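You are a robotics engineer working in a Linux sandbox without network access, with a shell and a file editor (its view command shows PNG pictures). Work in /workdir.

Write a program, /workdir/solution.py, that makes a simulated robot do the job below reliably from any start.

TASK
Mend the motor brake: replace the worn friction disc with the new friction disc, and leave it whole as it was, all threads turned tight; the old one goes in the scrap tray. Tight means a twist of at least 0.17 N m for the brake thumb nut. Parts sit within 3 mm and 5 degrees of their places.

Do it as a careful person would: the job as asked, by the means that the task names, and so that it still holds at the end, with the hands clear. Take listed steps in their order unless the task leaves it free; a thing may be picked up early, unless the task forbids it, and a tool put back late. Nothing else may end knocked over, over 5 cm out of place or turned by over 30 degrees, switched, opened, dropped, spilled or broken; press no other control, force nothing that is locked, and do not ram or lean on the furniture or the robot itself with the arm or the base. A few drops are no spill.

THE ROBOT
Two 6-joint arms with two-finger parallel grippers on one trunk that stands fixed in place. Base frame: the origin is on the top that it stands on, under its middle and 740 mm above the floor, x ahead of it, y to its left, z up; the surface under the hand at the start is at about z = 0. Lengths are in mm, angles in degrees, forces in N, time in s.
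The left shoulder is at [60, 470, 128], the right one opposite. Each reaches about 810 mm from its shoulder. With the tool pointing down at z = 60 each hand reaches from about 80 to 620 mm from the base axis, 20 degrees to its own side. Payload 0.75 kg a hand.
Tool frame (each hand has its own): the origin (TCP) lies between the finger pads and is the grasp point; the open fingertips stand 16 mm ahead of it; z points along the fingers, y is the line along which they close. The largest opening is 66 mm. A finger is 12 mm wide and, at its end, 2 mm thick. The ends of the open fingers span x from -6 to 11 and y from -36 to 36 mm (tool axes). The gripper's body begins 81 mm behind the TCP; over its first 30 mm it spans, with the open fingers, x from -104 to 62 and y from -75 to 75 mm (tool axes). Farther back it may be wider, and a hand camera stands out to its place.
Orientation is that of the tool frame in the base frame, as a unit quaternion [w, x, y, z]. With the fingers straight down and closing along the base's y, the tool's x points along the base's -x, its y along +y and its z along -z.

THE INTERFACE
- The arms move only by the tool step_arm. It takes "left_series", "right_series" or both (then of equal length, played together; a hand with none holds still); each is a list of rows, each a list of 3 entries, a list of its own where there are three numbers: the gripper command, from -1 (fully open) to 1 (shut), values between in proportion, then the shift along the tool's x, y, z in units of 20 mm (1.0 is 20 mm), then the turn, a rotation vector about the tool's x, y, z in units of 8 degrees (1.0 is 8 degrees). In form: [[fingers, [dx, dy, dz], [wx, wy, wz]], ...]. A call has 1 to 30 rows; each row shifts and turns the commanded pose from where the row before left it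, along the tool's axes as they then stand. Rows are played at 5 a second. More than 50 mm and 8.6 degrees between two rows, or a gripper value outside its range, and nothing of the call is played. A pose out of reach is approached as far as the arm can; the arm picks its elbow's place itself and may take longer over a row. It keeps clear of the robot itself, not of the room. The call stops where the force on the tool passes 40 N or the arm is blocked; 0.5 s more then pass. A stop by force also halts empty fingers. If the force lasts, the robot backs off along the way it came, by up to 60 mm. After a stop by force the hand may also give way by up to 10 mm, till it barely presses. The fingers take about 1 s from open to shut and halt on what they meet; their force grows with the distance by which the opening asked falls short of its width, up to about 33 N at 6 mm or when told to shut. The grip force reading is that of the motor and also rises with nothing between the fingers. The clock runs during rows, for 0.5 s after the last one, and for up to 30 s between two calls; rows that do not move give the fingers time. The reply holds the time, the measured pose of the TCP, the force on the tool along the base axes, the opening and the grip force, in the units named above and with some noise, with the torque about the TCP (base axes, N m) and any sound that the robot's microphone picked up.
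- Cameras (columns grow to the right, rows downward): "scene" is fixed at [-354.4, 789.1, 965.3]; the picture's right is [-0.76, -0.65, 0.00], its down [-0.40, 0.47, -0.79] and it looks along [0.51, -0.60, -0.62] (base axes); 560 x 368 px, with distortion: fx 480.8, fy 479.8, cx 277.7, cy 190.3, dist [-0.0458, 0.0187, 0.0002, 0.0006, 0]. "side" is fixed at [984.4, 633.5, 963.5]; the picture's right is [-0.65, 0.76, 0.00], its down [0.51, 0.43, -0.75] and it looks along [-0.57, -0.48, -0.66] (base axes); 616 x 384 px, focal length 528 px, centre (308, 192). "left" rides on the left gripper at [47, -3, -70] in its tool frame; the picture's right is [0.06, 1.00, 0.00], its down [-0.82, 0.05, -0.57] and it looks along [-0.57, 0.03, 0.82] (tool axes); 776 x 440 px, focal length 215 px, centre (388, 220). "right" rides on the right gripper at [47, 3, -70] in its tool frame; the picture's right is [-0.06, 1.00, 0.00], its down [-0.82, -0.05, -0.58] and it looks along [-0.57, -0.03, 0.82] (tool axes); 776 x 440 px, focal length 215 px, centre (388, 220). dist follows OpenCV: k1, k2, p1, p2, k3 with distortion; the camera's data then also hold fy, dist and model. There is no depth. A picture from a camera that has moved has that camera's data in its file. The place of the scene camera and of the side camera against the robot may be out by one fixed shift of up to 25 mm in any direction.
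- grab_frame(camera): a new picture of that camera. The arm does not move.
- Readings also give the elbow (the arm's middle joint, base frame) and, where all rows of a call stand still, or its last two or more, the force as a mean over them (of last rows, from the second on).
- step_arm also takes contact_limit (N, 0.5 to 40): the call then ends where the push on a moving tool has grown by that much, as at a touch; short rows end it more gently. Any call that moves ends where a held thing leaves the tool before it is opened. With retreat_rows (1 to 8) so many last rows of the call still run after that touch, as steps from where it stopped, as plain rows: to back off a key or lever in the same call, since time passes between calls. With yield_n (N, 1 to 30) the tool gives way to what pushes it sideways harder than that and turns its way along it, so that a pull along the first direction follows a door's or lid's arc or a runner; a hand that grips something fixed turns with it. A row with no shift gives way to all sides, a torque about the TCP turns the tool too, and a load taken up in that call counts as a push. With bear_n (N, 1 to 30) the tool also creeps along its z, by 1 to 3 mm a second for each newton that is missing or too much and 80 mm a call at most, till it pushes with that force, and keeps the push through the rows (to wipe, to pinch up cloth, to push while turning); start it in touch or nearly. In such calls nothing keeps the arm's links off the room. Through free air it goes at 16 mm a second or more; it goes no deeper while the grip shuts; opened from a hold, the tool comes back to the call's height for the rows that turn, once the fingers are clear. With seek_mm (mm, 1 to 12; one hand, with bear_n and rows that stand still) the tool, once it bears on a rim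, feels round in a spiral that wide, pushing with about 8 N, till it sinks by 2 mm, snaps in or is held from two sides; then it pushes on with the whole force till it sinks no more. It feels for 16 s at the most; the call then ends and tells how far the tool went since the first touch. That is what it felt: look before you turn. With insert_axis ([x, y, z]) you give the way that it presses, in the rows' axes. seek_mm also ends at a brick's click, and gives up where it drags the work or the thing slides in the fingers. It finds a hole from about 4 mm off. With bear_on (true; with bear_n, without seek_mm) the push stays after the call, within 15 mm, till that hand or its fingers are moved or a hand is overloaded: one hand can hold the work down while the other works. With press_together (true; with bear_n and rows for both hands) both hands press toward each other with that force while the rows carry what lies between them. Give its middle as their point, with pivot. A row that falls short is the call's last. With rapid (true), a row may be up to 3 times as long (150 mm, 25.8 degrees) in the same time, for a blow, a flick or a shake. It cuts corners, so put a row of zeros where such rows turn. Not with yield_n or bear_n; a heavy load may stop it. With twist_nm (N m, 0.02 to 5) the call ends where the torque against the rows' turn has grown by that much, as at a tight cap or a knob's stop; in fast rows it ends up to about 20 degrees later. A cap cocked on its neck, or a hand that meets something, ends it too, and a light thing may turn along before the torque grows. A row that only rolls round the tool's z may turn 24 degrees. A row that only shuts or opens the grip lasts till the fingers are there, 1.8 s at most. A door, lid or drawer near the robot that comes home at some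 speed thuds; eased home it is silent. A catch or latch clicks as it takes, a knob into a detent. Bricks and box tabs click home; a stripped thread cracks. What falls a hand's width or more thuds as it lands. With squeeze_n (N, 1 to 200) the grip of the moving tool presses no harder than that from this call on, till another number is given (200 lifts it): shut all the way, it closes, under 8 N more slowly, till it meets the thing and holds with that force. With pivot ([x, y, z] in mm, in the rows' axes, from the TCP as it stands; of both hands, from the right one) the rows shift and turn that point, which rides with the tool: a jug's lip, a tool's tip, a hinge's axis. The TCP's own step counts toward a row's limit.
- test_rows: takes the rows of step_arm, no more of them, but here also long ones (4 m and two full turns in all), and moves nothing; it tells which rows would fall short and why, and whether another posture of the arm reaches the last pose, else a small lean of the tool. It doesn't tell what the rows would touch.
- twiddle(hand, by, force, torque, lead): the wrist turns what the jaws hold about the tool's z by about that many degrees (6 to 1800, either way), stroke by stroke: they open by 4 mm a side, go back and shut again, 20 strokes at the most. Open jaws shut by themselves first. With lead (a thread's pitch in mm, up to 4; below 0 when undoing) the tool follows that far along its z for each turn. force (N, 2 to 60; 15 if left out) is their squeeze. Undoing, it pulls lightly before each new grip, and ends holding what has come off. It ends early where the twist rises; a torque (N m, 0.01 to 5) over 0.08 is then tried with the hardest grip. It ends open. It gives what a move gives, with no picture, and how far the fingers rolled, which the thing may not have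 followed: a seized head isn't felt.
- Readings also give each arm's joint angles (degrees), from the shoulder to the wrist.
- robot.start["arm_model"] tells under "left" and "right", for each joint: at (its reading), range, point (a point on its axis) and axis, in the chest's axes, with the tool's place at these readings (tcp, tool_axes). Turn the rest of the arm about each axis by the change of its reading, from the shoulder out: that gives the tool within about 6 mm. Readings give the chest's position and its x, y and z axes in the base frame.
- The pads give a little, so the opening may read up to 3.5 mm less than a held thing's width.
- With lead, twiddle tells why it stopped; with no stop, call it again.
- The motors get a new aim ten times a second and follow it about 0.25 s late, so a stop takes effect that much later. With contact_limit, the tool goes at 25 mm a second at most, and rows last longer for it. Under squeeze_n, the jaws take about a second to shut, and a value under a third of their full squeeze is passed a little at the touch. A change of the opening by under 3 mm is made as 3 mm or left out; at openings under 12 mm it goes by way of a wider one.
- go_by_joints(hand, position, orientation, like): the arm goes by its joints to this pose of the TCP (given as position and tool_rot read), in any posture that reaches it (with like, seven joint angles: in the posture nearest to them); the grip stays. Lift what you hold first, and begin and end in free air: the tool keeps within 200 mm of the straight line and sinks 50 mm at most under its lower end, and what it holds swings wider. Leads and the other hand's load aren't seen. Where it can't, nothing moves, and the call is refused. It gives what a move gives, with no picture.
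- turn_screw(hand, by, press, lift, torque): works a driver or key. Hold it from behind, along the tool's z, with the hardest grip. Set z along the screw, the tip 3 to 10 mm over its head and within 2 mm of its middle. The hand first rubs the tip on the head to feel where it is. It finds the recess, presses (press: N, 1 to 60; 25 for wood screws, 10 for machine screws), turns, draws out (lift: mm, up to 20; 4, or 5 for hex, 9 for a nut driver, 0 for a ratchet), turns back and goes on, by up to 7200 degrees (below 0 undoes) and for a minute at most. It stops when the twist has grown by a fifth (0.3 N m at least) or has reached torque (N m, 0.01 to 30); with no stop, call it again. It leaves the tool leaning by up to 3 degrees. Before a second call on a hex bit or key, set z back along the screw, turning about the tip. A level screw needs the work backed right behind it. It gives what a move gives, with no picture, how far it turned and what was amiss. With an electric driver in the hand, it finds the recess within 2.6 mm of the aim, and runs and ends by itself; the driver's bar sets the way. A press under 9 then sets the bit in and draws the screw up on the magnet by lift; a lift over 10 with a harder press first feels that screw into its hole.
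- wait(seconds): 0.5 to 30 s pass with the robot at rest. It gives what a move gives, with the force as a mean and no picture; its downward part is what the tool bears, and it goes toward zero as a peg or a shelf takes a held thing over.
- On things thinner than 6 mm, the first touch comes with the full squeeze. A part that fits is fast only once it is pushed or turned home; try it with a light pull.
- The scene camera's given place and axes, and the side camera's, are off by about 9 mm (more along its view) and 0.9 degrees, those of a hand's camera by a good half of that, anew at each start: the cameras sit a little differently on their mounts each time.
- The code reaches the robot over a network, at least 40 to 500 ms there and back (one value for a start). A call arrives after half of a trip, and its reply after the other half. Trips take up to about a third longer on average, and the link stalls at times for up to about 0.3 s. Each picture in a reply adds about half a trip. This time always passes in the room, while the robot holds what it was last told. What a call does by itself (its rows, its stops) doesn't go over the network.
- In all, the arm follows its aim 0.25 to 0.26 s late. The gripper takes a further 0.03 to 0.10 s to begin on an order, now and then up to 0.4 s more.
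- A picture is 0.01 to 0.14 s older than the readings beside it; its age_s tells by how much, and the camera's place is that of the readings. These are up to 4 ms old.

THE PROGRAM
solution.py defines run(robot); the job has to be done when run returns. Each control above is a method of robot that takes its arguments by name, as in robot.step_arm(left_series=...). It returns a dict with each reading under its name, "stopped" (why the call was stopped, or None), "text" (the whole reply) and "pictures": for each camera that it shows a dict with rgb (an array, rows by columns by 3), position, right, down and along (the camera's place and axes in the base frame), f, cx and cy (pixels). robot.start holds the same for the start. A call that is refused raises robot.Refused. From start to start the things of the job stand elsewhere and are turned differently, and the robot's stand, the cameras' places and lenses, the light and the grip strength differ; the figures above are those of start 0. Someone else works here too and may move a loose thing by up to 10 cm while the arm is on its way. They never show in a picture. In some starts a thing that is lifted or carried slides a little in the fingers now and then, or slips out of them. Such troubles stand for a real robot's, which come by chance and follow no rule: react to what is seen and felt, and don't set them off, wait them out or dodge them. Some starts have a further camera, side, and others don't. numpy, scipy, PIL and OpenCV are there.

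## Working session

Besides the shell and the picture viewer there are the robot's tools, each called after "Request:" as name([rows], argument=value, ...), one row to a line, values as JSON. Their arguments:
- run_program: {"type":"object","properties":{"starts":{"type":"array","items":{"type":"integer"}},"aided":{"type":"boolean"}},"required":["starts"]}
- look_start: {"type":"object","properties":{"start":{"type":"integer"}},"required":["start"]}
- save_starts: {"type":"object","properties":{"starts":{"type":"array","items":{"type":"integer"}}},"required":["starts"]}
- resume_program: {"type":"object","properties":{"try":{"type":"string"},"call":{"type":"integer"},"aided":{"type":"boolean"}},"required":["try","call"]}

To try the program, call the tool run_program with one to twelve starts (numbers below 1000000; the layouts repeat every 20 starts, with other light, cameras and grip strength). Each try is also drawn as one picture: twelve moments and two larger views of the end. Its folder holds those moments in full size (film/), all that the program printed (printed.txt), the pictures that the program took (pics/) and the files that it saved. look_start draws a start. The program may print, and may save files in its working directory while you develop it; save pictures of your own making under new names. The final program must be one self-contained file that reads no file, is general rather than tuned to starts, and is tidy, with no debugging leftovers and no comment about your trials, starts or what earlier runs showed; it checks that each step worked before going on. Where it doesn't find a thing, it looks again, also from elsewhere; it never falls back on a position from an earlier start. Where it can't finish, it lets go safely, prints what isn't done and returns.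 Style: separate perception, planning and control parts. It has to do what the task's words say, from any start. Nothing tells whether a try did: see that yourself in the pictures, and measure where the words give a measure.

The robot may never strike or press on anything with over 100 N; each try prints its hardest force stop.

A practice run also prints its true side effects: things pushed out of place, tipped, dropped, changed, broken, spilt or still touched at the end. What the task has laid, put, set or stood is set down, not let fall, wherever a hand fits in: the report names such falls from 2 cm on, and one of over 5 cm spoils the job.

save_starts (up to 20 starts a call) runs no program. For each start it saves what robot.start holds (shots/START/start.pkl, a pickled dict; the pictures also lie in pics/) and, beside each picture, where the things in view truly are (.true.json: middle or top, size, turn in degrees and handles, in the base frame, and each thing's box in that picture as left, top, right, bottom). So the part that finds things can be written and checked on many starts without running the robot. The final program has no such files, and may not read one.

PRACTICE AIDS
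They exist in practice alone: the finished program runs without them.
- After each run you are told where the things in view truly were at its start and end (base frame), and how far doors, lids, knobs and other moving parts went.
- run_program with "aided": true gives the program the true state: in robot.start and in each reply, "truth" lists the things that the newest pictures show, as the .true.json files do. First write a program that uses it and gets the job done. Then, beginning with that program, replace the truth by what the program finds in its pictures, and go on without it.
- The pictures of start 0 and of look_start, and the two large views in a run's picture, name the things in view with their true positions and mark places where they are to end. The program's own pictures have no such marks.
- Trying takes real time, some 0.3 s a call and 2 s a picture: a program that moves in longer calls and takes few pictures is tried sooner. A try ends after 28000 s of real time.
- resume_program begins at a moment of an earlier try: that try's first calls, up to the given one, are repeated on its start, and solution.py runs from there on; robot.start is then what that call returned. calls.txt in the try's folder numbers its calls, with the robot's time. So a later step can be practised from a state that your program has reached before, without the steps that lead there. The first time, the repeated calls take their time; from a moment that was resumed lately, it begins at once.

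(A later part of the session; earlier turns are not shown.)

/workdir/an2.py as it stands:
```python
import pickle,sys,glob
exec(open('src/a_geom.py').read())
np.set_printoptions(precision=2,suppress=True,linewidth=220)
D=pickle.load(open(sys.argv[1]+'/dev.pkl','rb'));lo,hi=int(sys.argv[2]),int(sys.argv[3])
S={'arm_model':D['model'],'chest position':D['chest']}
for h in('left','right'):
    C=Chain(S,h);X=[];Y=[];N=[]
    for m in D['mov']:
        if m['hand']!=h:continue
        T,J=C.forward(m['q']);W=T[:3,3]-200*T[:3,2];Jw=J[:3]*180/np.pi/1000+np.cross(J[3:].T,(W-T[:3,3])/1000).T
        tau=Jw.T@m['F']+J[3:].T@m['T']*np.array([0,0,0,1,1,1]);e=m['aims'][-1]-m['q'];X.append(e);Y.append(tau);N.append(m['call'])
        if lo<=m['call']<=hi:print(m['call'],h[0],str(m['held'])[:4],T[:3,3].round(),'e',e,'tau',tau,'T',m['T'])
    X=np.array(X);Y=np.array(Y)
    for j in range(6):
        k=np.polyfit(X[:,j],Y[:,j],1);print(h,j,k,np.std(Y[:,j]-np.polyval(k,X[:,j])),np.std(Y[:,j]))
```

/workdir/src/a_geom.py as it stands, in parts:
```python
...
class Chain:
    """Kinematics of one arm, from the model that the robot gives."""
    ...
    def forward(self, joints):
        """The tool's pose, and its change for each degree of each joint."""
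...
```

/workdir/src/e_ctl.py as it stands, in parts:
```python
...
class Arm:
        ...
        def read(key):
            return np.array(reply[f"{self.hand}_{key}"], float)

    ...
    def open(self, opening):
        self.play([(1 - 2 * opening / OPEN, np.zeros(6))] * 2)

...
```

```bash
cd /workdir; python3 an2.py runs/009_start0 191 203 | grep -v '^left\|^right'; python3 an2.py runs/009_start0 536 556 | grep -v '^left\|^right'; cat exp4.py | head -40; sed -n 1,60p runs/005_start0/printed.txt | cut -c1-200
```

```text
192 l magn [298.   2. 177.] e [-0.    0.19 -0.89  0.04  0.27  0.31] tau [-0.18  0.41  2.32 -0.06 -0.36  0.04] T [-0.29 -0.21  0.03]
194 l magn [298. 334.  54.] e [ 0.33 -0.63 -0.17 -0.6  -0.02  0.79] tau [ 0.06  2.01  0.03 -0.04  0.28 -0.01] T [ 0.18  0.22 -0.01]
195 l magn [299. 332.  33.] e [ 0.24 -0.76  0.13 -0.57 -0.07  0.53] tau [-0.05  1.79  0.65  0.01  0.07  0.02] T [0.04 0.06 0.02]
196 l magn [299. 333.  27.] e [ 0.21  0.54  0.28 -0.81 -0.19  1.02] tau [ 0.22 -0.34 -0.66  0.04  0.32  0.  ] T [0.12 0.3  0.01]
197 l magn [300. 333.  25.] e [ 0.33  1.09  0.42 -0.9  -0.49  0.43] tau [ 0.71 -5.8  -4.4  -0.    0.5   0.11] T [0.35 0.37 0.12]
198 l magn [301. 332.  25.] e [ 0.31  1.86  0.62 -0.95 -1.    1.43] tau [-0.27 -8.02 -4.78  0.1   0.48  0.03] T [0.16 0.46 0.04]
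199 l magn [301. 332.  25.] e [ 0.35 -0.69  0.09 -0.57 -0.03  0.91] tau [-0.14  1.73  0.57 -0.16 -0.33 -0.  ] T [ 0.01 -0.39 -0.01]
201 l None [301. 332.  59.] e [ 0.37  0.22 -0.07 -0.67 -0.01  0.58] tau [ 0.02  0.13 -0.54  0.12  0.28  0.1 ] T [0.08 0.28 0.1 ]
536 l fan [296.   1. 196.] e [-0.02 -0.02  0.58  0.15 -0.42  0.26] tau [ 0.23 -1.04  1.12 -0.08 -0.34 -0.02] T [-0.26 -0.23 -0.03]
538 l fan [297.   1. 172.] e [ 0.04 -0.55  0.09  0.06 -0.13  0.  ] tau [-0.34 -0.1   1.4  -0.08 -0.31  0.02] T [-0.24 -0.2   0.01]
540 l fan [297.   0. 165.] e [ 0.03 -0.94  0.45  0.06 -0.28  0.23] tau [ 0.5   1.17  1.5  -0.07 -0.35  0.05] T [-0.28 -0.21  0.03]
541 l fan [298.   1. 164.] e [ 0.12 -1.64  1.28 -0.02 -0.77  0.22] tau [-0.16  0.31 -1.73 -0.06  0.41 -0.01] T [0.39 0.12 0.  ]
542 l fan [298.   2. 162.] e [ 0.11 -0.71  0.47 -0.21 -0.24 -0.26] tau [ 0.12  0.5  -1.25  0.02  0.4  -0.02] T [0.35 0.19 0.  ]
543 l fan [298.   2. 151.] e [ 0.1   0.95  0.72 -0.11 -0.55  0.04] tau [-0.08 -6.03 -3.06  0.12  0.04  0.02] T [-0.02  0.13  0.03]
544 l fan [298.   2. 151.] e [ 0.18 -1.05  1.09  0.29 -0.87  0.35] tau [-0.92 -0.87 -2.45 -0.02  0.55 -0.01] T [0.5  0.22 0.01]
545 l fan [298.   2. 151.] e [ 0.09  1.54  1.56 -0.12 -1.32 -0.37] tau [ -0.21 -10.52  -6.44   0.26   0.55   0.02] T [0.37 0.48 0.05]
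546 l fan [298.   2. 151.] e [ 0.08  2.08  1.53  0.51 -1.3  -0.14] tau [ -0.13 -12.61  -7.55   0.05   0.58   0.05] T [0.49 0.3  0.07]
547 l fan [298.   2. 151.] e [ 0.21  2.46  1.81  0.21 -1.58  0.41] tau [ -0.42 -14.7   -8.44  -0.06   0.55  -0.05] T [ 0.52  0.19 -0.03]
548 l fan [298.   2. 148.] e [ 0.13  3.03  1.28 -0.26 -1.07 -0.09] tau [  0.1  -15.42  -9.31   0.15   0.6    0.04] T [0.46 0.4  0.06]
550 l fan [298.   2. 148.] e [ 0.1  -0.28  0.26  0.08 -0.18  0.16] tau [-0.02  0.46  0.9  -0.1   0.11 -0.01] T [ 0.15 -0.04  0.  ]
552 l None [298.   2. 167.] e [ 0.11 -0.67  0.82  0.11 -0.7   0.16] tau [-0.08  0.28  1.83 -0.09 -0.32  0.  ] T [-0.24 -0.22 -0.01]
555 l None [298.   2. 177.] e [ 0.1  -0.77  0.52  0.07 -0.44  0.22] tau [-0.2   0.34  1.09 -0.02 -0.   -0.04] T [ 0.01 -0.02 -0.04]
556 l None [223. 327. 301.] e [ 0.73  0.84 -0.19 -0.48  0.18  0.6 ] tau [ 0.1  -0.25 -0.17 -0.07  0.03  0.07] T [ 0.06 -0.01  0.07]
def run(robot):
    L=Arm(robot,'left'); R=Arm(robot,'right')
    R.go(pose([200,-330,200]))
    out=[]
    def rec(A,tag): out.append((tag,A.h,A.cq.copy(),{k:v for k,v in A.last.items() if k not in('pictures','text','truth')}))
    for A,c,az in((L,[240,60,190],-90),(L,[160,250,70],-60)):
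        A.go(pose([c[0],c[1],200],az));A.go(pose(c,az));q=A.cq.copy();sg=np.array([1,1,1,1,-1,1.])
        def to(x,n=1):
            A.send([A.C.fk(q+sg*x)[0]]*n);rec(A,x)
        to(-1.5);to(0)
        for i in range(5):to(0)
        for x in np.arange(.1,.65,.1):to(x)
        for x in np.arange(.4,-2.1,-.2):to(x)
        for i in range(5):to(-2)
        for x in np.arange(-1.8,.7,.2):to(x)
        for i in range(2):A.take(robot.wait(seconds=10));rec(A,.6)
        to(-.2)
        for i in range(4):A.take(robot.wait(seconds=10));rec(A,-.2)
        A.snap('still')
    pickle.dump(out,open('id.pkl','wb'));dump()
```

```bash
cd /workdir; cat > an3.py <<'E'
import pickle,sys,glob
exec(open('src/a_geom.py').read())
np.set_printoptions(precision=2,suppress=True,linewidth=220)
D=pickle.load(open('runs/005_start0/id.pkl','rb'));S=pickle.load(open('shots/0/start.pkl','rb'));C=Chain(S,'left')
for tag,h,cq,r in D[:52]:
    q=np.array(r['left_joint angles'])[Chain.MOVING];F=np.array(r['left_ft_force']);Tq=np.array(r['left_ft_torque'])
    T,J=C.forward(q);W=T[:3,3]-200*T[:3,2];Jw=J[:3]*180/np.pi/1000+np.cross(J[3:].T,(W-T[:3,3])/1000).T
    print('%.1f'%tag,r['time_s'],'q',q,'e',cq-q,'tau',Jw.T@F+J[3:].T@Tq*np.array([0,0,0,1,1,1]),'F',F)
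E
python3 an3.py
```

```text
-1.5 8.9 q [ 65.4  17.8  73.1  -1.6  89.7 -25.3] e [-0.39 -0.87 -1.01  0.18  0.51 -0.15] tau [ 0.48  2.16  1.93  0.09 -0.39  0.03] F [-2.1  2.  -6.4]
0.0 9.7 q [ 66.6  17.8  73.2  -0.4  89.1 -24.1] e [-0.09  0.63  0.39  0.48 -0.39  0.15] tau [-0.41 -1.54 -1.79 -0.07  0.29 -0.04] F [ 2.5 -3.5  5.9]
0.0 10.6 q [ 66.6  17.8  73.4  -0.3  88.9 -24.1] e [-0.09  0.63  0.19  0.38 -0.19  0.15] tau [-0.42 -1.14 -1.37 -0.07  0.34 -0.05] F [ 2.2 -2.7  4.5]
0.0 11.5 q [ 66.6  17.8  73.5  -0.3  88.9 -24.1] e [-0.09  0.63  0.09  0.38 -0.19  0.15] tau [-0.53 -1.55 -1.55 -0.1   0.28 -0.02] F [ 2.2 -2.1  5.1]
0.0 12.4 q [ 66.6  17.8  73.5  -0.3  88.9 -24.1] e [-0.09  0.63  0.09  0.38 -0.19  0.15] tau [-0.1  -1.24 -1.24 -0.07  0.28 -0.04] F [ 1.1 -2.   4.1]
0.0 13.3 q [ 66.6  17.9  73.5  -0.3  88.9 -24.1] e [-0.09  0.53  0.09  0.38 -0.19  0.15] tau [ 0.12 -1.78 -1.48 -0.1   0.29 -0.  ] F [ 0.4 -1.6  4.9]
0.0 14.2 q [ 66.6  17.9  73.6  -0.3  88.9 -24.1] e [-0.09  0.53 -0.01  0.38 -0.19  0.15] tau [-0.36 -1.09 -1.13 -0.07  0.26 -0.04] F [ 1.6 -1.7  3.7]
0.1 15.2 q [ 66.7  17.9  73.6  -0.3  88.7 -24. ] e [-0.09  0.63  0.09  0.48 -0.09  0.15] tau [-0.01 -1.52 -1.64 -0.07  0.31 -0.04] F [ 1.4 -3.2  5.4]
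0.2 16.1 q [ 66.7  17.9  73.7  -0.1  88.5 -24. ] e [0.01 0.73 0.09 0.38 0.01 0.25] tau [-0.04 -1.23 -1.56 -0.08  0.35 -0.03] F [ 1.7 -3.7  5.1]
0.3 17.0 q [ 66.7  17.9  73.9  -0.1  88.3 -24. ] e [ 0.11  0.83 -0.01  0.48  0.11  0.35] tau [-0.48 -1.48 -1.68 -0.07  0.36 -0.02] F [ 2.5 -3.1  5.5]
0.4 17.9 q [ 66.8  18.2  74.1   0.2  88.2 -23.9] e [ 0.11  0.63 -0.11  0.28  0.11  0.35] tau [ 0.24 -0.81  0.81 -0.08 -0.37 -0.03] F [-3.4  6.6 -2.4]
0.5 18.8 q [ 67.   18.3  74.1   0.2  88.2 -23.8] e [ 0.01  0.63 -0.01  0.38  0.01  0.35] tau [ 0.06 -1.71 -0.59 -0.08  0.09 -0.01] F [-1.3  2.7  2.1]
0.6 19.7 q [ 67.1  18.3  74.1   0.2  88.2 -23.8] e [ 0.01  0.73  0.09  0.48 -0.09  0.45] tau [-0.15 -1.2  -0.84 -0.11  0.17 -0.04] F [ 0.4 -0.1  2.8]
0.4 20.6 q [ 67.1  18.3  74.1   0.2  88.2 -23.7] e [-0.19  0.53 -0.11  0.28  0.11  0.15] tau [ 0.11 -0.69  0.84 -0.05 -0.29 -0.  ] F [-3.   6.5 -2.5]
0.2 21.7 q [ 66.9  18.3  74.1   0.   88.3 -23.6] e [-0.19  0.33 -0.31  0.28  0.21 -0.15] tau [ 0.18  0.1   0.32 -0.05 -0.12  0.02] F [-0.9  1.1 -1. ]
0.0 22.6 q [ 66.6  18.3  74.1   0.   88.5 -24. ] e [-0.09  0.13 -0.51  0.08  0.21  0.05] tau [ 0.63  0.4   1.78 -0.03 -0.34  0.02] F [-4.6  7.1 -5.6]
-0.2 23.4 q [ 66.3  18.3  74.    0.   88.8 -24.1] e [ 0.01 -0.07 -0.61 -0.12  0.11 -0.05] tau [-0.03 -0.02  1.86  0.05 -0.34  0.05] F [-4.1  9.5 -5.8]
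-0.4 24.3 q [ 66.3  18.3  73.9  -0.4  88.9 -24.2] e [-0.19 -0.27 -0.71  0.08  0.21 -0.15] tau [ 0.11  0.95  1.97  0.07 -0.36  0.  ] F [-3.2  6.7 -6.3]
-0.6 25.2 q [ 66.1  18.3  73.4  -0.4  89.3 -24.2] e [-0.19 -0.47 -0.41 -0.12  0.01 -0.35] tau [ 0.2   0.95  2.14  0.06 -0.34  0.07] F [-3.8  7.5 -6.9]
-0.8 26.1 q [ 65.8  18.3  73.1  -0.6  89.4 -24.5] e [-0.09 -0.67 -0.31 -0.12  0.11 -0.25] tau [ 0.4   1.84 -0.39  0.05  0.35  0.03] F [ 2.9 -8.6  1.1]
-1.0 27.0 q [ 65.5  18.3  73.1  -0.6  89.4 -24.7] e [ 0.01 -0.87 -0.51 -0.32  0.31 -0.25] tau [ 0.32  2.01  0.66  0.06 -0.22  0.04] F [ 0.9 -3.7 -2.3]
-1.2 27.9 q [ 65.5  18.3  73.   -1.2  89.7 -24.8] e [-0.19 -1.07 -0.61  0.08  0.21 -0.35] tau [ 0.12  2.67  1.8   0.05 -0.32  0.06] F [-0.3  0.  -6. ]
-1.4 28.8 q [ 65.3  18.3  72.5  -1.2  90.2 -25. ] e [-0.19 -1.27 -0.31 -0.12 -0.09 -0.35] tau [-0.05  2.17  1.87  0.06 -0.32  0.04] F [-0.9  2.2 -6.2]
-1.6 29.7 q [ 65.   18.1  72.5  -1.4  90.2 -25.2] e [-0.09 -1.27 -0.51 -0.12  0.11 -0.35] tau [-0.05  2.69  1.04  0.04 -0.01  0.02] F [ 1.9 -3.8 -3.5]
-1.8 30.5 q [ 64.8  17.6  72.5  -1.6  90.2 -25.8] e [-0.09 -0.97 -0.71 -0.12  0.31  0.05] tau [ 0.09  2.9   1.11  0.08 -0.2   0.02] F [ 1.8 -4.3 -3.7]
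-2.0 31.4 q [ 64.5  17.5  72.3  -1.8  90.5 -26.1] e [ 0.01 -1.07 -0.71 -0.12  0.21  0.15] tau [ 0.34  2.5   1.14  0.08  0.   -0.  ] F [ 0.6 -3.  -3.8]
-2.0 32.3 q [ 64.5  17.4  72.3  -1.8  90.5 -26.1] e [ 0.01 -0.97 -0.71 -0.12  0.21  0.15] tau [0.49 2.65 0.82 0.07 0.09 0.02] F [ 1.3 -5.3 -2.7]
-2.0 33.2 q [ 64.5  17.3  72.3  -1.9  90.5 -26.1] e [ 0.01 -0.87 -0.71 -0.02  0.21  0.15] tau [0.36 2.11 0.49 0.11 0.07 0.01] F [ 1.5 -5.  -1.6]
-2.0 34.2 q [ 64.5  17.3  72.2  -1.9  90.5 -26.1] e [ 0.01 -0.87 -0.61 -0.02  0.21  0.15] tau [ 0.18  1.75  1.11  0.05 -0.19 -0.  ] F [-0.2 -0.5 -3.7]
-2.0 35.0 q [ 64.5  17.3  72.2  -1.9  90.5 -26.1] e [ 0.01 -0.87 -0.61 -0.02  0.21  0.15] tau [ 0.27  1.9   1.05  0.08 -0.14 -0.01] F [ 0.  -1.4 -3.5]
-2.0 35.9 q [ 64.5  17.3  72.2  -1.9  90.5 -26.1] e [ 0.01 -0.87 -0.61 -0.02  0.21  0.15] tau [-0.09  1.84  1.02  0.07 -0.17  0.02] F [ 0.7 -1.  -3.4]
-1.8 36.9 q [ 64.7  17.2  72.2  -1.9  90.5 -26. ] e [ 0.01 -0.57 -0.41  0.18  0.01  0.25] tau [-0.28  1.51 -0.51  0.1   0.34 -0.03] F [ 4.2 -7.4  1.8]
-1.6 37.8 q [ 64.8  17.2  72.2  -1.7  90.3 -25.9] e [ 0.11 -0.37 -0.21  0.18  0.01  0.35] tau [ 0.2   1.01 -1.31 -0.08  0.31 -0.02] F [  4.3 -10.2   4.5]
-1.4 38.7 q [ 65.   17.2  72.2  -1.7  90.2 -25.7] e [ 0.11 -0.17 -0.01  0.38 -0.09  0.35] tau [-0.11  0.29 -0.82 -0.04  0.17 -0.05] F [ 2.6 -5.   2.8]
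-1.2 39.6 q [ 65.4  17.2  72.4  -1.4  89.9 -25.4] e [-0.09  0.03 -0.01  0.28  0.01  0.25] tau [ 0.35  0.21 -1.12 -0.09  0.18  0.01] F [ 2.2 -6.7  3.8]
-1.0 40.5 q [ 65.3  17.2  72.8  -1.1  89.6 -25.4] e [ 0.21  0.23 -0.21  0.18  0.11  0.45] tau [-0.02  0.06 -1.5  -0.07  0.35  0.01] F [ 3.6 -7.7  5. ]
-0.8 41.3 q [ 65.7  17.2  73.   -1.1  89.3 -25.1] e [ 0.01  0.43 -0.21  0.38  0.21  0.35] tau [-0.37 -0.66 -0.99 -0.12  0.01 -0.01] F [ 2.  -2.4  3.3]
-0.6 42.2 q [ 65.9  17.2  73.   -0.9  89.3 -24.9] e [ 0.01  0.63 -0.01  0.38  0.01  0.35] tau [-0.25 -0.71 -1.14 -0.1   0.18 -0.03] F [ 2.  -3.1  3.8]
-0.4 43.1 q [ 66.1  17.2  73.2  -0.7  89.1 -24.3] e [ 0.01  0.83 -0.01  0.38  0.01 -0.05] tau [-0.16 -1.81 -1.93 -0.09  0.36 -0.03] F [ 1.9 -3.4  6.4]
-0.2 44.0 q [ 66.2  17.3  73.6  -0.3  88.8 -24.3] e [ 0.11  0.93 -0.21  0.18  0.11  0.15] tau [-0.62 -1.53 -0.68 -0.08 -0.06 -0.01] F [0.5 2.3 2.3]
-0.0 44.9 q [ 66.4  17.5  73.6  -0.2  88.7 -24.1] e [ 0.11  0.93 -0.01  0.28  0.01  0.15] tau [ 0.06 -1.92 -1.75 -0.09  0.33  0.01] F [ 0.9 -2.4  5.8]
0.2 45.9 q [ 66.5  17.7  73.8   0.1  88.7 -24. ] e [ 0.21  0.93 -0.01  0.18 -0.19  0.25] tau [-0.23 -1.44 -1.52 -0.06  0.32 -0.04] F [ 1.7 -2.6  5. ]
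0.4 46.8 q [ 66.8  17.8  74.1   0.1  88.2 -23.7] e [ 0.11  1.03 -0.11  0.38  0.11  0.15] tau [-0.12 -1.78 -1.86 -0.06  0.31 -0.05] F [ 1.7 -3.3  6.1]
0.6 47.7 q [ 67.   18.1  74.3   0.4  88.  -23.5] e [ 0.11  0.93 -0.11  0.28  0.11  0.15] tau [-0.35 -1.65 -1.56 -0.05  0.31 -0.05] F [ 1.7 -2.   5.1]
0.6 58.4 q [ 67.1  18.2  74.6   0.4  87.9 -23.5] e [ 0.01  0.83 -0.41  0.28  0.21  0.15] tau [-0.3  -1.37 -0.67 -0.04  0.16 -0.04] F [0.1 1.5 2.3]
0.6 69.1 q [ 67.2  18.4  74.7   0.4  87.8 -23.5] e [-0.09  0.63 -0.51  0.28  0.31  0.15] tau [ 0.33 -0.82 -0.11 -0.04  0.06 -0.05] F [-1.6  1.9  0.5]
-0.2 70.0 q [ 66.4  18.4  74.2   0.   88.6 -24.1] e [-0.09 -0.17 -0.81 -0.12  0.31 -0.05] tau [ 0.23  0.97  2.15  0.1  -0.32  0.04] F [-3.8  7.4 -6.8]
-0.2 80.7 q [ 66.3  18.3  73.8   0.   88.8 -24.2] e [ 0.01 -0.07 -0.41 -0.12  0.11  0.05] tau [-0.34  0.76  0.86  0.04 -0.19  0.02] F [-0.1  2.1 -2.8]
-0.2 91.3 q [ 66.3  18.3  73.7   0.   88.8 -24.2] e [ 0.01 -0.07 -0.31 -0.12  0.11  0.05] tau [ 0.4   0.37  0.24  0.02 -0.1   0.04] F [-0.8 -0.4 -0.8]
-0.2 102.0 q [ 66.3  18.3  73.7   0.   88.9 -24.2] e [ 0.01 -0.07 -0.31 -0.12  0.01  0.05] tau [-0.31 -0.18 -0.06  0.02 -0.06  0.03] F [0.5 0.6 0.2]
-0.2 112.7 q [ 66.3  18.3  73.7   0.   88.9 -24.2] e [ 0.01 -0.07 -0.31 -0.12  0.01  0.05] tau [ 0.13  0.9   0.35  0.01 -0.04  0.03] F [ 0.3 -1.4 -1.2]
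-1.5 118.7 q [ 64.1 -13.5 135.1  -1.4  57.8   4.8] e [-0.11 -0.37 -0.48  0.08  0.11 -0.39] tau [ 0.21  1.74  1.85  0.08 -0.33  0.06] F [-0.8 -0.3 -7.2]
```

```bash
cd /workdir; ls; cat mk.sh; wc -l src/*; cat src/a_geom.py src/b_models.py
```

```text
__pycache__
an1.py
an2.py
an3.py
ba1.py
ba2.pkl
ba2.py
ba3.py
base_lib.py
ctl.py
exp1.py
exp2.py
exp3.py
exp4.py
exp5.py
exp6.py
exp7.py
fing.pkl
fing.py
kin.py
mk.sh
mo.py
mont.py
pics
runs
shots
solution.py
src
start0
t_find.py
t_mount.py
v
vis.py
#!/bin/bash
cd /workdir/src; cat a_geom.py b_models.py c_see.py d_plan.py e_ctl.py f_job.py z_dev.py $@ > ../solution.py; cd ..; python3 -m py_compile solution.py
  134 src/a_geom.py
  142 src/b_models.py
  241 src/c_see.py
   42 src/d_plan.py
  127 src/e_ctl.py
  223 src/f_job.py
   54 src/z_dev.py
  963 total
"""Replace the friction disc of a motor brake with a two-armed robot.

The fan, both thumb nuts, the magnet and the armature are taken off and laid on
free table; the worn disc goes into the scrap tray, and everything is built up
again on the new disc.  All aiming is done by fitting edge models of the brake
and its parts to the pictures of the hand cameras.

Lengths are in mm, angles in degrees, forces in N, torques in N m; a pose is a
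4 x 4 matrix.
"""
from dataclasses import dataclass

import cv2
import numpy as np
from numpy.linalg import inv, norm
from scipy.spatial.transform import Rotation


class Trouble(Exception):
    """A step did not work."""


class Dropped(Trouble):
    """The part is not in the fingers."""


# ---------------------------------------------------------------------------
# Geometry
# ---------------------------------------------------------------------------

def frame(position, rotation=np.eye(3)):
    pose = np.eye(4)
    pose[:3, :3], pose[:3, 3] = rotation, position
    return pose


def twist(step):
    """The pose for a shift and a rotation vector, given as six numbers."""
    return frame(step[:3], Rotation.from_rotvec(step[3:], degrees=True).as_matrix())


def untwist(pose):
    return np.r_[pose[:3, 3], Rotation.from_matrix(pose[:3, :3]).as_rotvec(degrees=True)]


def upright(x=0., y=0., z=0., yaw=0.):
    return twist(np.array([x, y, z, 0, 0, yaw], float))


def raised(pose, height):
    return upright(z=height) @ pose


def apply(pose, points):
    return points @ pose[:3, :3].T + pose[:3, 3]


def gap(pose, goal):
    """Shift and turn from a pose to a goal, along the base axes."""
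    return np.r_[goal[:3, 3] - pose[:3, 3], untwist(goal @ inv(pose))[3:]]


def between(start, goal, share):
    return start @ twist(share * untwist(inv(start) @ goal))


def bearing(vector):
    return np.degrees(np.arctan2(vector[1], vector[0]))


def yaw_of(pose):
    return bearing(pose[:2, 0])


def lean_of(pose):
    return np.degrees(np.arccos(np.clip(pose[2, 2], -1, 1)))


def wrap(angle, period=360.):
    return (angle + period / 2) % period - period / 2


def grid(*axes):
    return np.stack(np.meshgrid(*axes, indexing="ij"), -1).reshape(-1, len(axes))


def span(reach, step):
    return np.arange(-(reach // step), reach // step + 1) * step


def spread(*sigmas):
    return np.diag(np.square(sigmas, dtype=float))


class Chain:
    """Kinematics of one arm, from the model that the robot gives."""

    MOVING = [0, 1, 3, 4, 5, 6]

    def __init__(self, start, hand):
        model = start["arm_model"][hand]
        chest = np.array(start["chest position"])
        self.home, self.limits, points, axes = (
            np.array(model[key])[self.MOVING] for key in ("at", "range", "point", "axis"))
        self.points = points + chest
        self.axes = axes / norm(axes, axis=1, keepdims=True)
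        self.tool = frame(chest + model["tcp"], Rotation.from_matrix(np.transpose(model["tool_axes"])).as_matrix())
        self.shoulder = self.points[1]

    def forward(self, joints):
        """The tool's pose, and its change for each degree of each joint."""
        turns = Rotation.from_rotvec(self.axes * (joints - self.home)[:, None], degrees=True).as_matrix()
        pose, axes, points = np.eye(4), [], []
        for turn, axis, point in zip(turns, self.axes, self.points):
            axes.append(pose[:3, :3] @ axis)
            points.append(apply(pose, point))
            pose = pose @ frame(point - turn @ point, turn)
        pose = pose @ self.tool
        return pose, np.c_[np.radians(np.cross(axes, pose[:3, 3] - points)), axes].T

    def pose(self, joints):
        return self.forward(joints)[0]

    def inverse(self, goal, joints):
        for _ in range(30):
            pose, jacobian = self.forward(joints)
            error = gap(pose, goal)
            if abs(error).max() < 1e-3:
                break
            step = np.linalg.solve(jacobian.T @ jacobian + 1e-6 * np.eye(6), jacobian.T @ error)
            joints = joints + step * min(1, 15 / abs(step).max())
        return joints


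# ---------------------------------------------------------------------------
# Shapes of the brake, its parts and the fingers
# ---------------------------------------------------------------------------

class Solid:
    """An upright convex prism.

    `shows` names the edges that can be seen on it: the front and rear halves
    of its top rim (f, r), its bottom rim (b) and its sides (s).  `shade` is 1
    or -1 where it is always lighter or darker than what surrounds it.  With no
    height it is a mark on another solid and hides nothing.
    """

    def __init__(self, corners, bottom, top, shows="fr", shade=0, samples=1):
        self.corners, self.bottom, self.top = np.array(corners, float), bottom, top
        self.shows, self.shade = shows, shade
        self.sides = np.roll(self.corners, -1, 0) - self.corners
        self.along = self.sides / norm(self.sides, axis=1, keepdims=True)
        self.outward = np.c_[self.along[:, 1], -self.along[:, 0]]
        self.offsets = (self.outward * self.corners).sum(1)
        self.shares = (np.arange(samples) + .5) / samples

    def moved(self, pose, visible=True):
        corners, lift = self.corners @ pose[:2, :2].T + pose[:2, 3], pose[2, 3]
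        return Solid(corners, self.bottom + lift, self.top + lift, self.shows * visible, self.shade, len(self.shares))

    def edges(self, eye):
        """Rows of point, direction and shade; the solid lies left of the direction."""
        front = self.outward @ eye[:2] > self.offsets
        rows = [np.zeros((0, 7))]
        for key, sides, height in (("f", front, self.top), ("r", ~front, self.top), ("b", front, self.bottom + .1)):
            if key in self.shows:
                for share in self.shares:
                    points = (self.corners + share * self.sides)[sides]
                    ones = np.ones(len(points))
                    rows.append(np.c_[points, height * ones, self.along[sides], 0 * ones, self.shade * ones])
        if "s" in self.shows:
            heights = np.arange(self.bottom + 2, self.top - 1, 4)
            for index in np.flatnonzero(front != np.roll(front, 1)):
                way = -1 if front[index] else 1
                rows += [[[*self.corners[index], z, 0, 0, way, self.shade]] for z in heights]
        return np.vstack(rows)

    def hides(self, eye, points):
        if self.top == self.bottom:
            return np.zeros(len(points), bool)
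        normals = np.vstack([np.c_[self.outward, 0 * self.offsets], [[0, 0, 1], [0, 0, -1]]])
        offsets = np.r_[self.offsets - .2, self.top + .05, -self.bottom]
        rates = (points - eye) @ normals.T + 1e-12
        crossings = (offsets - normals @ eye) / rates
        enters = np.where(rates < 0, crossings, -np.inf).max(1)
        leaves = np.where(rates > 0, crossings, np.inf).min(1)
        return (enters < leaves) & (enters < 1) & (leaves > 0)


def polygon(inradius, count, x=0, y=0):
    angles = (np.arange(count) + .5) * 2 * np.pi / count
    return inradius / np.cos(np.pi / count) * np.c_[np.cos(angles), np.sin(angles)] + (x, y)


def cylinder(radius, bottom, top, shows="fr", shade=0, x=0, y=0):
    return Solid(polygon(radius, int(12 + radius), x, y), bottom, top, shows, shade)


def circle(radius, height, shade=0, y=0):
    return cylinder(radius, height + .1, height + .1, shade=shade, y=y)


def block(xs, ys, bottom, top, shows="fr", samples=4):
    (x0, x1), (y0, y1) = sorted(xs), sorted(ys)
    return Solid([(x0, y0), (x1, y0), (x1, y1), (x0, y1)], bottom, top, shows, samples=samples)


def ears(radius, neck, hole, height, shade):
    return [solid for side in (1, -1) for solid in (
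        cylinder(radius, 0, height, y=side * STUD_Y), circle(hole, height, shade, side * STUD_Y),
        block((-neck, neck), (side * 26, side * 36), 0, height))]


STUD_Y, STUD_TOP, SLEEVE_TOP, HUB_TOP, SHAFT_TOP = 41., 114., 76., 68., 140.

BRAKE = [
    block((-80, 80), (-80, 80), 0, 7.5, "rb", 24), cylinder(66, 7.5, 16, "rb"), cylinder(52, 16, 44, ""),
    cylinder(55, 44, 52), block((50, 72), (-20, 20), 20, 44), block((-58, -50), (-20, 20), 18, 40, ""),
    cylinder(25, 55, 58), Solid(polygon(9, 6), 58, 66, ""),
    cylinder(7, 66, 121.5, "s"), cylinder(5.9, 121.5, SHAFT_TOP - 1, "rs"), circle(4.8, SHAFT_TOP),
    *(solid for i, j in grid((1, -1), (1, -1)) for solid in (
        cylinder(5.9, 7.5, 8.5, "fr", 1, 68.3 * i, 68.3 * j), cylinder(4.4, 8.5, 12, "", 0, 68.3 * i, 68.3 * j),
        cylinder(4.6, 16, 17, "fr", 1, 41.6 * i, 41.6 * j), cylinder(3.4, 17, 20, "", 0, 41.6 * i, 41.6 * j))),
    *(solid for y in (STUD_Y, -STUD_Y) for solid in (
        cylinder(4.7, 52, SLEEVE_TOP - .7, "rs", y=y), cylinder(3, SLEEVE_TOP - .7, STUD_TOP - .9, "fr", y=y)))]

FAN = [cylinder(52, 0, 3, "rb", 1), cylinder(13, 3, 32, "fr"),
       *(Solid(apply(upright(yaw=18 + 36 * k), np.array([[34., -1, 0], [52, -1, 0], [52, 1, 0], [34, 1, 0]]))[:, :2],
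               3, 15, "") for k in range(10))]
NUT = [cylinder(11.8, 3.3, 14), circle(3.1, 14, -1), cylinder(7, 0, 3.3, "")]
MAGNET = [cylinder(29, 0, 26), circle(24, 26, -1), circle(14, 26, 1), circle(9, 26), *ears(8.5, 6.5, 3.6, 26, 0)]
ARMATURE = [cylinder(29, 0, 8), circle(12.9, 8), *ears(9.5, 7.1, 6, 8, 0)]
DISC = [cylinder(26, 0, 9), circle(15.2, 9), Solid(polygon(9.3, 6), 9.1, 9.1, samples=5)]
TRAY = [block((-60, 60), (-80, 80), 35, 35, samples=14)]

# Straight edges of the +y finger when fully open, in the tool frame: ends, samples, shade.
FINGER_EDGES = [
    ((6.06, 32.98, 16.73), (0.24, 32.85, 16.40), 6, 1), ((-2.32, 33.12, 14.28), (-24.53, 39.28, -48.02), 30, 1),
    ((8.33, 35.94, 15.24), (16.15, 53.19, -23.56), 20, -1), ((10.83, 39.85, -43.19), (18.33, 40.96, -51.18), 10, 1),
    ((9.46, 39.72, -41.20), (8.21, 38.99, -34.50), 8, -1), ((16.31, 40.85, -54.58), (6.08, 40.76, -54.63), 10, 1)]
FINGER_HULLS = [
    [(8, 33, 16.5), (-1.7, 32.9, 16.5), (8, 35.5, 16.5), (-1.7, 35.5, 16.5), (-28, 40, -58), (10, 38, -43),
     (17, 57, -34), (19, 62, -45), (-28, 60, -58)],
    [(10, 38, -38), (17, 57, -34), (24, 38, -46), (24, 76, -46), (26, 38, -56), (26, 76, -56), (-40, 38, -66),
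     (-40, 76, -66), (22, 38, -66), (22, 76, -66)]]
OPEN = 66.


@dataclass(eq=False)
class Part:
    """A loose part.  Its frame lies in the middle of its underside."""

    name: str
    solids: list
    seat: np.ndarray     # its pose in the assembled brake
    width: float         # where it is gripped
    pinch: float         # height of that grip
    period: float        # turn after which it fits again; 0 if it is round
    colour: str
    tint_radius: float   # radius at which its top shows that colour
    place: str = "brake"
    pose: np.ndarray = None

    @property
    def height(self):
        return max(solid.top for solid in self.solids)

    @property
    def radius(self):
        return max(norm(solid.corners, axis=1).max() for solid in self.solids)

    @property
    def opening(self):
        return min(OPEN, self.width + 14)
```

```bash
cd /workdir; cat src/c_see.py
```

```text
# ---------------------------------------------------------------------------
# Perception
# ---------------------------------------------------------------------------

TABLE_COLOUR = np.array([100., 121., 137.])
COLOURS = {
    "table": lambda r, g, b: (b > 1.22 * r) & (g > 1.1 * r) & (b > 1.04 * g) & (b > 40),
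    "green": lambda r, g, b: (g > 1.3 * r) & (g > 1.12 * b) & (g > 20),
    "red": lambda r, g, b: (r > 1.7 * g) & (r > 1.7 * b) & (r > 40),
    "yellow": lambda r, g, b: (r > 1.2 * b) & (g > 1.08 * b) & (.85 * g < r) & (r < 1.7 * g) & (r > 25),
    "white": lambda r, g, b: (np.minimum(r, b) > 110) & (b < 1.15 * r) & (r < 1.25 * b),
    "grey": lambda r, g, b: (b < 1.24 * r) & (r < 1.2 * b) & (g < 1.16 * r),
    "dark": lambda r, g, b: (np.maximum(g, b) < 130) & (b < 1.2 * r + 5) & (r < 1.6 * g + 5),
}
CELL = 4.
MAP_X, MAP_Y = np.arange(20, 480, CELL), np.arange(-520, 520, CELL)
CELLS, MAP_SHAPE = grid(MAP_X, MAP_Y), (len(MAP_X), len(MAP_Y))


@dataclass
class Fit:
    pose: np.ndarray         # of the shape, in the camera's frame
    covariance: np.ndarray   # of a twist of that pose
    quality: float           # share of the edge points that lie on an edge of the picture


class Picture:
    """One picture of a hand camera, and the fitting of shapes to it."""

    def __init__(self, shot, gains=(1, 1, 1)):
        self.image = cv2.GaussianBlur((shot["rgb"] * gains).astype(np.float32), (0, 0), .6)
        self.focal, self.centre = shot["f"], np.array([shot["cx"], shot["cy"]]) - .5
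        self.size = np.array(self.image.shape[1::-1])
        self.blind = np.zeros(self.image.shape[:2], np.uint8)

    def project(self, points):
        return points[..., :2] / np.maximum(points[..., 2:], 1) * self.focal + self.centre

    def sample(self, image, pixels):
        pixels = pixels.astype(np.float32)
        return cv2.remap(image, pixels[..., 0], pixels[..., 1], cv2.INTER_CUBIC, borderMode=cv2.BORDER_REPLICATE)

    def lookup(self, image, pixels):
        columns, rows = np.moveaxis(np.clip(np.rint(pixels), 0, self.size - 1).astype(int), -1, 0)
        return image[rows, columns]

    def clear(self, pixels):
        return ((pixels > 3) & (pixels < self.size - 4)).all(-1) & (self.lookup(self.blind, pixels) == 0)

    def coloured(self, name):
        return COLOURS[name](*np.moveaxis(cv2.GaussianBlur(self.image, (0, 0), 1), -1, 0))

    def blank(self, corners, margin=3):
        """Ignore what lies behind a convex thing with these corners in the camera's frame."""
        hull = cv2.convexHull(np.rint(self.project(corners)).astype(np.int32))
        cv2.fillConvexPoly(self.blind, hull, 1)
        cv2.polylines(self.blind, [hull], True, 1, 2 * margin)

    def blank_fingers(self, mount, opening):
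        for side in (1, -1):
            for hull in FINGER_HULLS:
                self.blank(apply(inv(mount), (np.array(hull) + (0, (opening - OPEN) / 2, 0)) * (1, side, 1)), 2)

    def blank_solids(self, solids, pose):
        for solid in solids:
            self.blank(apply(pose, np.array([(*xy, z) for xy in solid.corners for z in (solid.bottom, solid.top)])))

    def edges(self, solids, pose):
        """The edge points of a shape that nothing hides."""
        eye = inv(pose)[:3, 3]
        rows = np.vstack([solid.edges(eye) for solid in solids])
        for solid in solids:
            rows = rows[~solid.hides(eye, rows[:, :3])]
        return rows

    def trace(self, rows, pose, shifts=np.zeros(3)):
        """Pixels of edge points, and the normals that point out of the shape there."""
        points = apply(pose, rows[:, :3] + shifts)
        pixels = self.project(points)
        along = self.project(points + .01 * rows[:, 3:6] @ pose[:3, :3].T) - pixels
        along /= norm(along, axis=-1, keepdims=True) + 1e-12
        return pixels, np.stack([-along[..., 1], along[..., 0]], -1)

    def scores(self, rows, pose, shifts, blur=1.):
        """How well the edge points lie on edges of the picture after each of these shifts."""
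        image = np.log(cv2.GaussianBlur(self.image, (0, 0), blur) + 30)
        slopes = np.stack([cv2.Sobel(image, -1, 1, 0), cv2.Sobel(image, -1, 0, 1)], -1) * blur / 8
        result = []
        for chunk in np.array_split(shifts, 1 + len(shifts) * len(rows) // 200000):
            pixels, normals = self.trace(rows, pose, chunk[:, None])
            slope = self.lookup(slopes, pixels)
            across = np.einsum("...cd,...d->...c", slope, normals)
            power, total = (across ** 2).sum(-1), (slope ** 2).sum((-1, -2))
            score = (2 * power * (rows[:, 6] * across.sum(-1) <= 0) - total) / (total + .04 ** 2)
            clear = self.clear(pixels)
            result.append((score * clear).sum(1) / np.maximum(clear.sum(1), .6 * len(rows)))
        return np.concatenate(result)

    def nearest_edges(self, pixels, normals, shades, reach):
        """Distance along each normal to the likeliest edge, and that edge's contrast."""
        steps = np.arange(-reach - 1, reach + 1.01, .25)
        line = pixels[:, None] + steps[:, None] * normals[:, None]
        profile = sum(self.sample(self.image, line + k * normals[:, None, ::-1] * (-1, 1)) for k in (-1, 0, 1)) / 3
        slope, steps = profile[:, 4:] - profile[:, :-4], steps[2:-2]
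        contrast = norm(slope, axis=2) * (shades[:, None] * slope.sum(2) <= 0)
        before, here, after = contrast[:, :-2], contrast[:, 1:-1], contrast[:, 2:]
        merit = (here >= before) * (here > after) * here / (here + 40) * np.exp(-1.4 * (steps[1:-1] / reach) ** 2)
        best = np.arange(len(merit)), merit.argmax(1)
        bend = np.minimum(before - 2 * here + after, -1e-6)[best]
        distance = steps[1:-1][best[1]] + .25 * np.clip(.5 * (before - after)[best] / bend, -1, 1)
        return distance, here[best] * (merit[best] > 0)

    def fit(self, shape, pose, covariance, reaches=(5, 4, 3, 3, 2, 2), start=None):
        """Fit a shape (solids, or fixed edge rows) that is expected at `pose` within `covariance`."""
        expected, prior = pose, inv(covariance)
        pose = pose if start is None else start
        for reach in reaches:
            rows = self.edges(shape, pose) if isinstance(shape, list) else shape
            pixels, normals = self.trace(rows, pose)
            clear = self.clear(pixels)
            if clear.sum() < 12:
                return Fit(expected, covariance, 0.)
            points, pixels, normals = rows[clear, :3], pixels[clear], normals[clear]
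            distance, contrast = self.nearest_edges(pixels, normals, rows[clear, 6], reach)
            found = pixels + distance[:, None] * normals
            for _ in range(3):
                seen = apply(pose, points)
                misfit = ((self.project(seen) - found) * normals).sum(1)
                rate = np.c_[normals, -(normals * seen[:, :2]).sum(1) / seen[:, 2]] * self.focal / seen[:, 2:]
                rate = rate @ pose[:3, :3]
                jacobian = np.c_[rate, np.radians(np.cross(points, rate))]
                weights = contrast ** 2 / (contrast ** 2 + 150) / (1 + (4 * misfit / reach) ** 2) / .8 ** 2
                information = jacobian.T @ (jacobian * weights[:, None]) + prior
                pull = jacobian.T @ (weights * misfit) + prior @ untwist(inv(expected) @ pose)
                pose = pose @ twist(-np.linalg.solve(information, pull))
        return Fit(pose, inv(information), float(np.mean((abs(misfit) < .8) & (contrast > 6))))

    def search(self, solids, pose, covariance, reach, yaws=(0,)):
        """Try a shape at all level shifts within `reach` and at these turns; return fits of the best."""
        step = 2.5 * norm(pose[:3, 3]) / self.focal
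        shifts = grid(span(reach, step), span(reach, step), [0.])
        turned = [pose @ upright(yaw=yaw) for yaw in yaws]
        scores = []
        for trial, yaw in zip(turned, yaws):
            rows = self.edges(solids, trial)
            scores.append(self.scores(rows[::1 + len(rows) // 160], trial, apply(upright(yaw=-yaw), shifts), 1.6))
        scores, fits = np.array(scores), []
        for _ in range(4):
            turn, shift = np.unravel_index(scores.argmax(), scores.shape)
            scores[np.ix_(abs(np.array(yaws) - yaws[turn]) < 25, norm(shifts - shifts[shift], axis=1) < 4 * step)] = -9
            trial = pose @ upright(*shifts[shift], yaws[turn])
            fits.append(self.fit(solids, trial, covariance, (7, 6, 5, 4, 3, 3, 2, 2)))
        return sorted(fits, key=lambda fit: -fit.quality)

    def share_of(self, colour, points):
        """The share of these points of the camera's frame that show a colour."""
        pixels = self.project(points)
        pixels = pixels[self.clear(pixels)]
        return self.lookup(self.coloured(colour), pixels).mean() if len(pixels) else 0.

    def map_of(self, colour, camera, height):
        """Which cells of the table's map show a colour, taken to lie at this height."""
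        points = apply(inv(camera), np.c_[CELLS, np.full(len(CELLS), height)])
        pixels = self.project(points)
        return (self.lookup(self.coloured(colour), pixels) & self.clear(pixels)).reshape(MAP_SHAPE)

    def white_balance(self):
        """Gains that give the table, which fills most of the view, its usual colour."""
        colours = self.image[self.blind == 0]
        bluish = colours[(colours[:, 2] > 1.08 * colours[:, 0]) & (colours[:, 2] > 50)]
        gains = TABLE_COLOUR / np.median(bluish, 0)
        return gains / gains.mean()


def middle_of_patch(cells, size):
    """The middle of the densest patch of about this size on a map, or None."""
    density = cv2.GaussianBlur(cells.astype(np.float32), (0, 0), size / 3 / CELL, borderType=cv2.BORDER_CONSTANT)
    return CELLS[density.argmax()] if density.max() > .15 else None


def find_mount(picture, nominal):
    """The camera's true pose in the tool frame, from the outline of the open fingers."""
    rows = []
    for side in (1, -1):
        for first, last, count, shade in FINGER_EDGES:
            points = np.linspace(first, last, count) * (1, side, 1)
            rows += [[*point, *(points[1] - points[0]), -shade * side] for point in points]
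    rows, pose = np.array(rows), inv(nominal)
    shifts = grid(span(14, 2), span(9, 1.5), span(20, 2))
    best = shifts[np.argsort(-picture.scores(rows, pose, shifts, 2.5))[:12]]
    fits = [picture.fit(rows, pose, spread(8, 8, 8, .5, .5, .5), (8, 6, 4, 3, 2, 2), pose @ frame(shift))
            for shift in best]
    fit = max(fits, key=lambda fit: fit.quality)
    return inv(fit.pose), fit.quality


class Alignment:
    """Kalman filter for the zero errors of both arms' joints and for the brake's place."""

    ZERO_ERRORS = (.7, 1.2, 1.5, 2.5, 2.5, 2.5)
    DRIFT = np.array([.4, .6, .7, 1, 1, 1])
    SLOTS = {"left": slice(0, 6), "right": slice(6, 12)}

    def __init__(self):
        self.state = np.zeros(15)
        self.covariance = spread(*self.ZERO_ERRORS, *self.ZERO_ERRORS, 50, 50, 20)

    @property
    def brake(self):
        return upright(*self.state[12:14], 0, self.state[14])

    def offsets(self, hand):
        return self.state[self.SLOTS[hand]]

    def loosen(self, hand, degrees):
        self.covariance[self.SLOTS[hand], self.SLOTS[hand]] += spread(*self.DRIFT * degrees)

    def expect(self, arm, state=None):
        """The brake's pose in an arm's camera."""
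        state = self.state if state is None else state
        camera = arm.chain.pose(arm.joints + state[self.SLOTS[arm.hand]]) @ arm.mount
        return inv(camera) @ upright(*state[12:14], 0, state[14])

    def rates(self, arm, state):
        back = inv(self.expect(arm, state))
        return np.transpose([untwist(back @ self.expect(arm, state + 1e-3 * unit)) * 1e3 for unit in np.eye(15)])

    def doubt(self, arm):
        rates = self.rates(arm, self.state)
        return rates @ self.covariance @ rates.T + spread(.3, .3, .5, .06, .06, .06)

    def update(self, arm, fit):
        state = self.state
        for _ in range(3):
            rates = self.rates(arm, state)
            noise = fit.covariance + spread(.1, .1, .2, .03, .03, .03)
            gain = self.covariance @ rates.T @ inv(rates @ self.covariance @ rates.T + noise)
            state = self.state + gain @ (untwist(inv(self.expect(arm, state)) @ fit.pose) + rates @ (state - self.state))
        self.state, self.covariance = state, self.covariance - gain @ rates @ self.covariance
```

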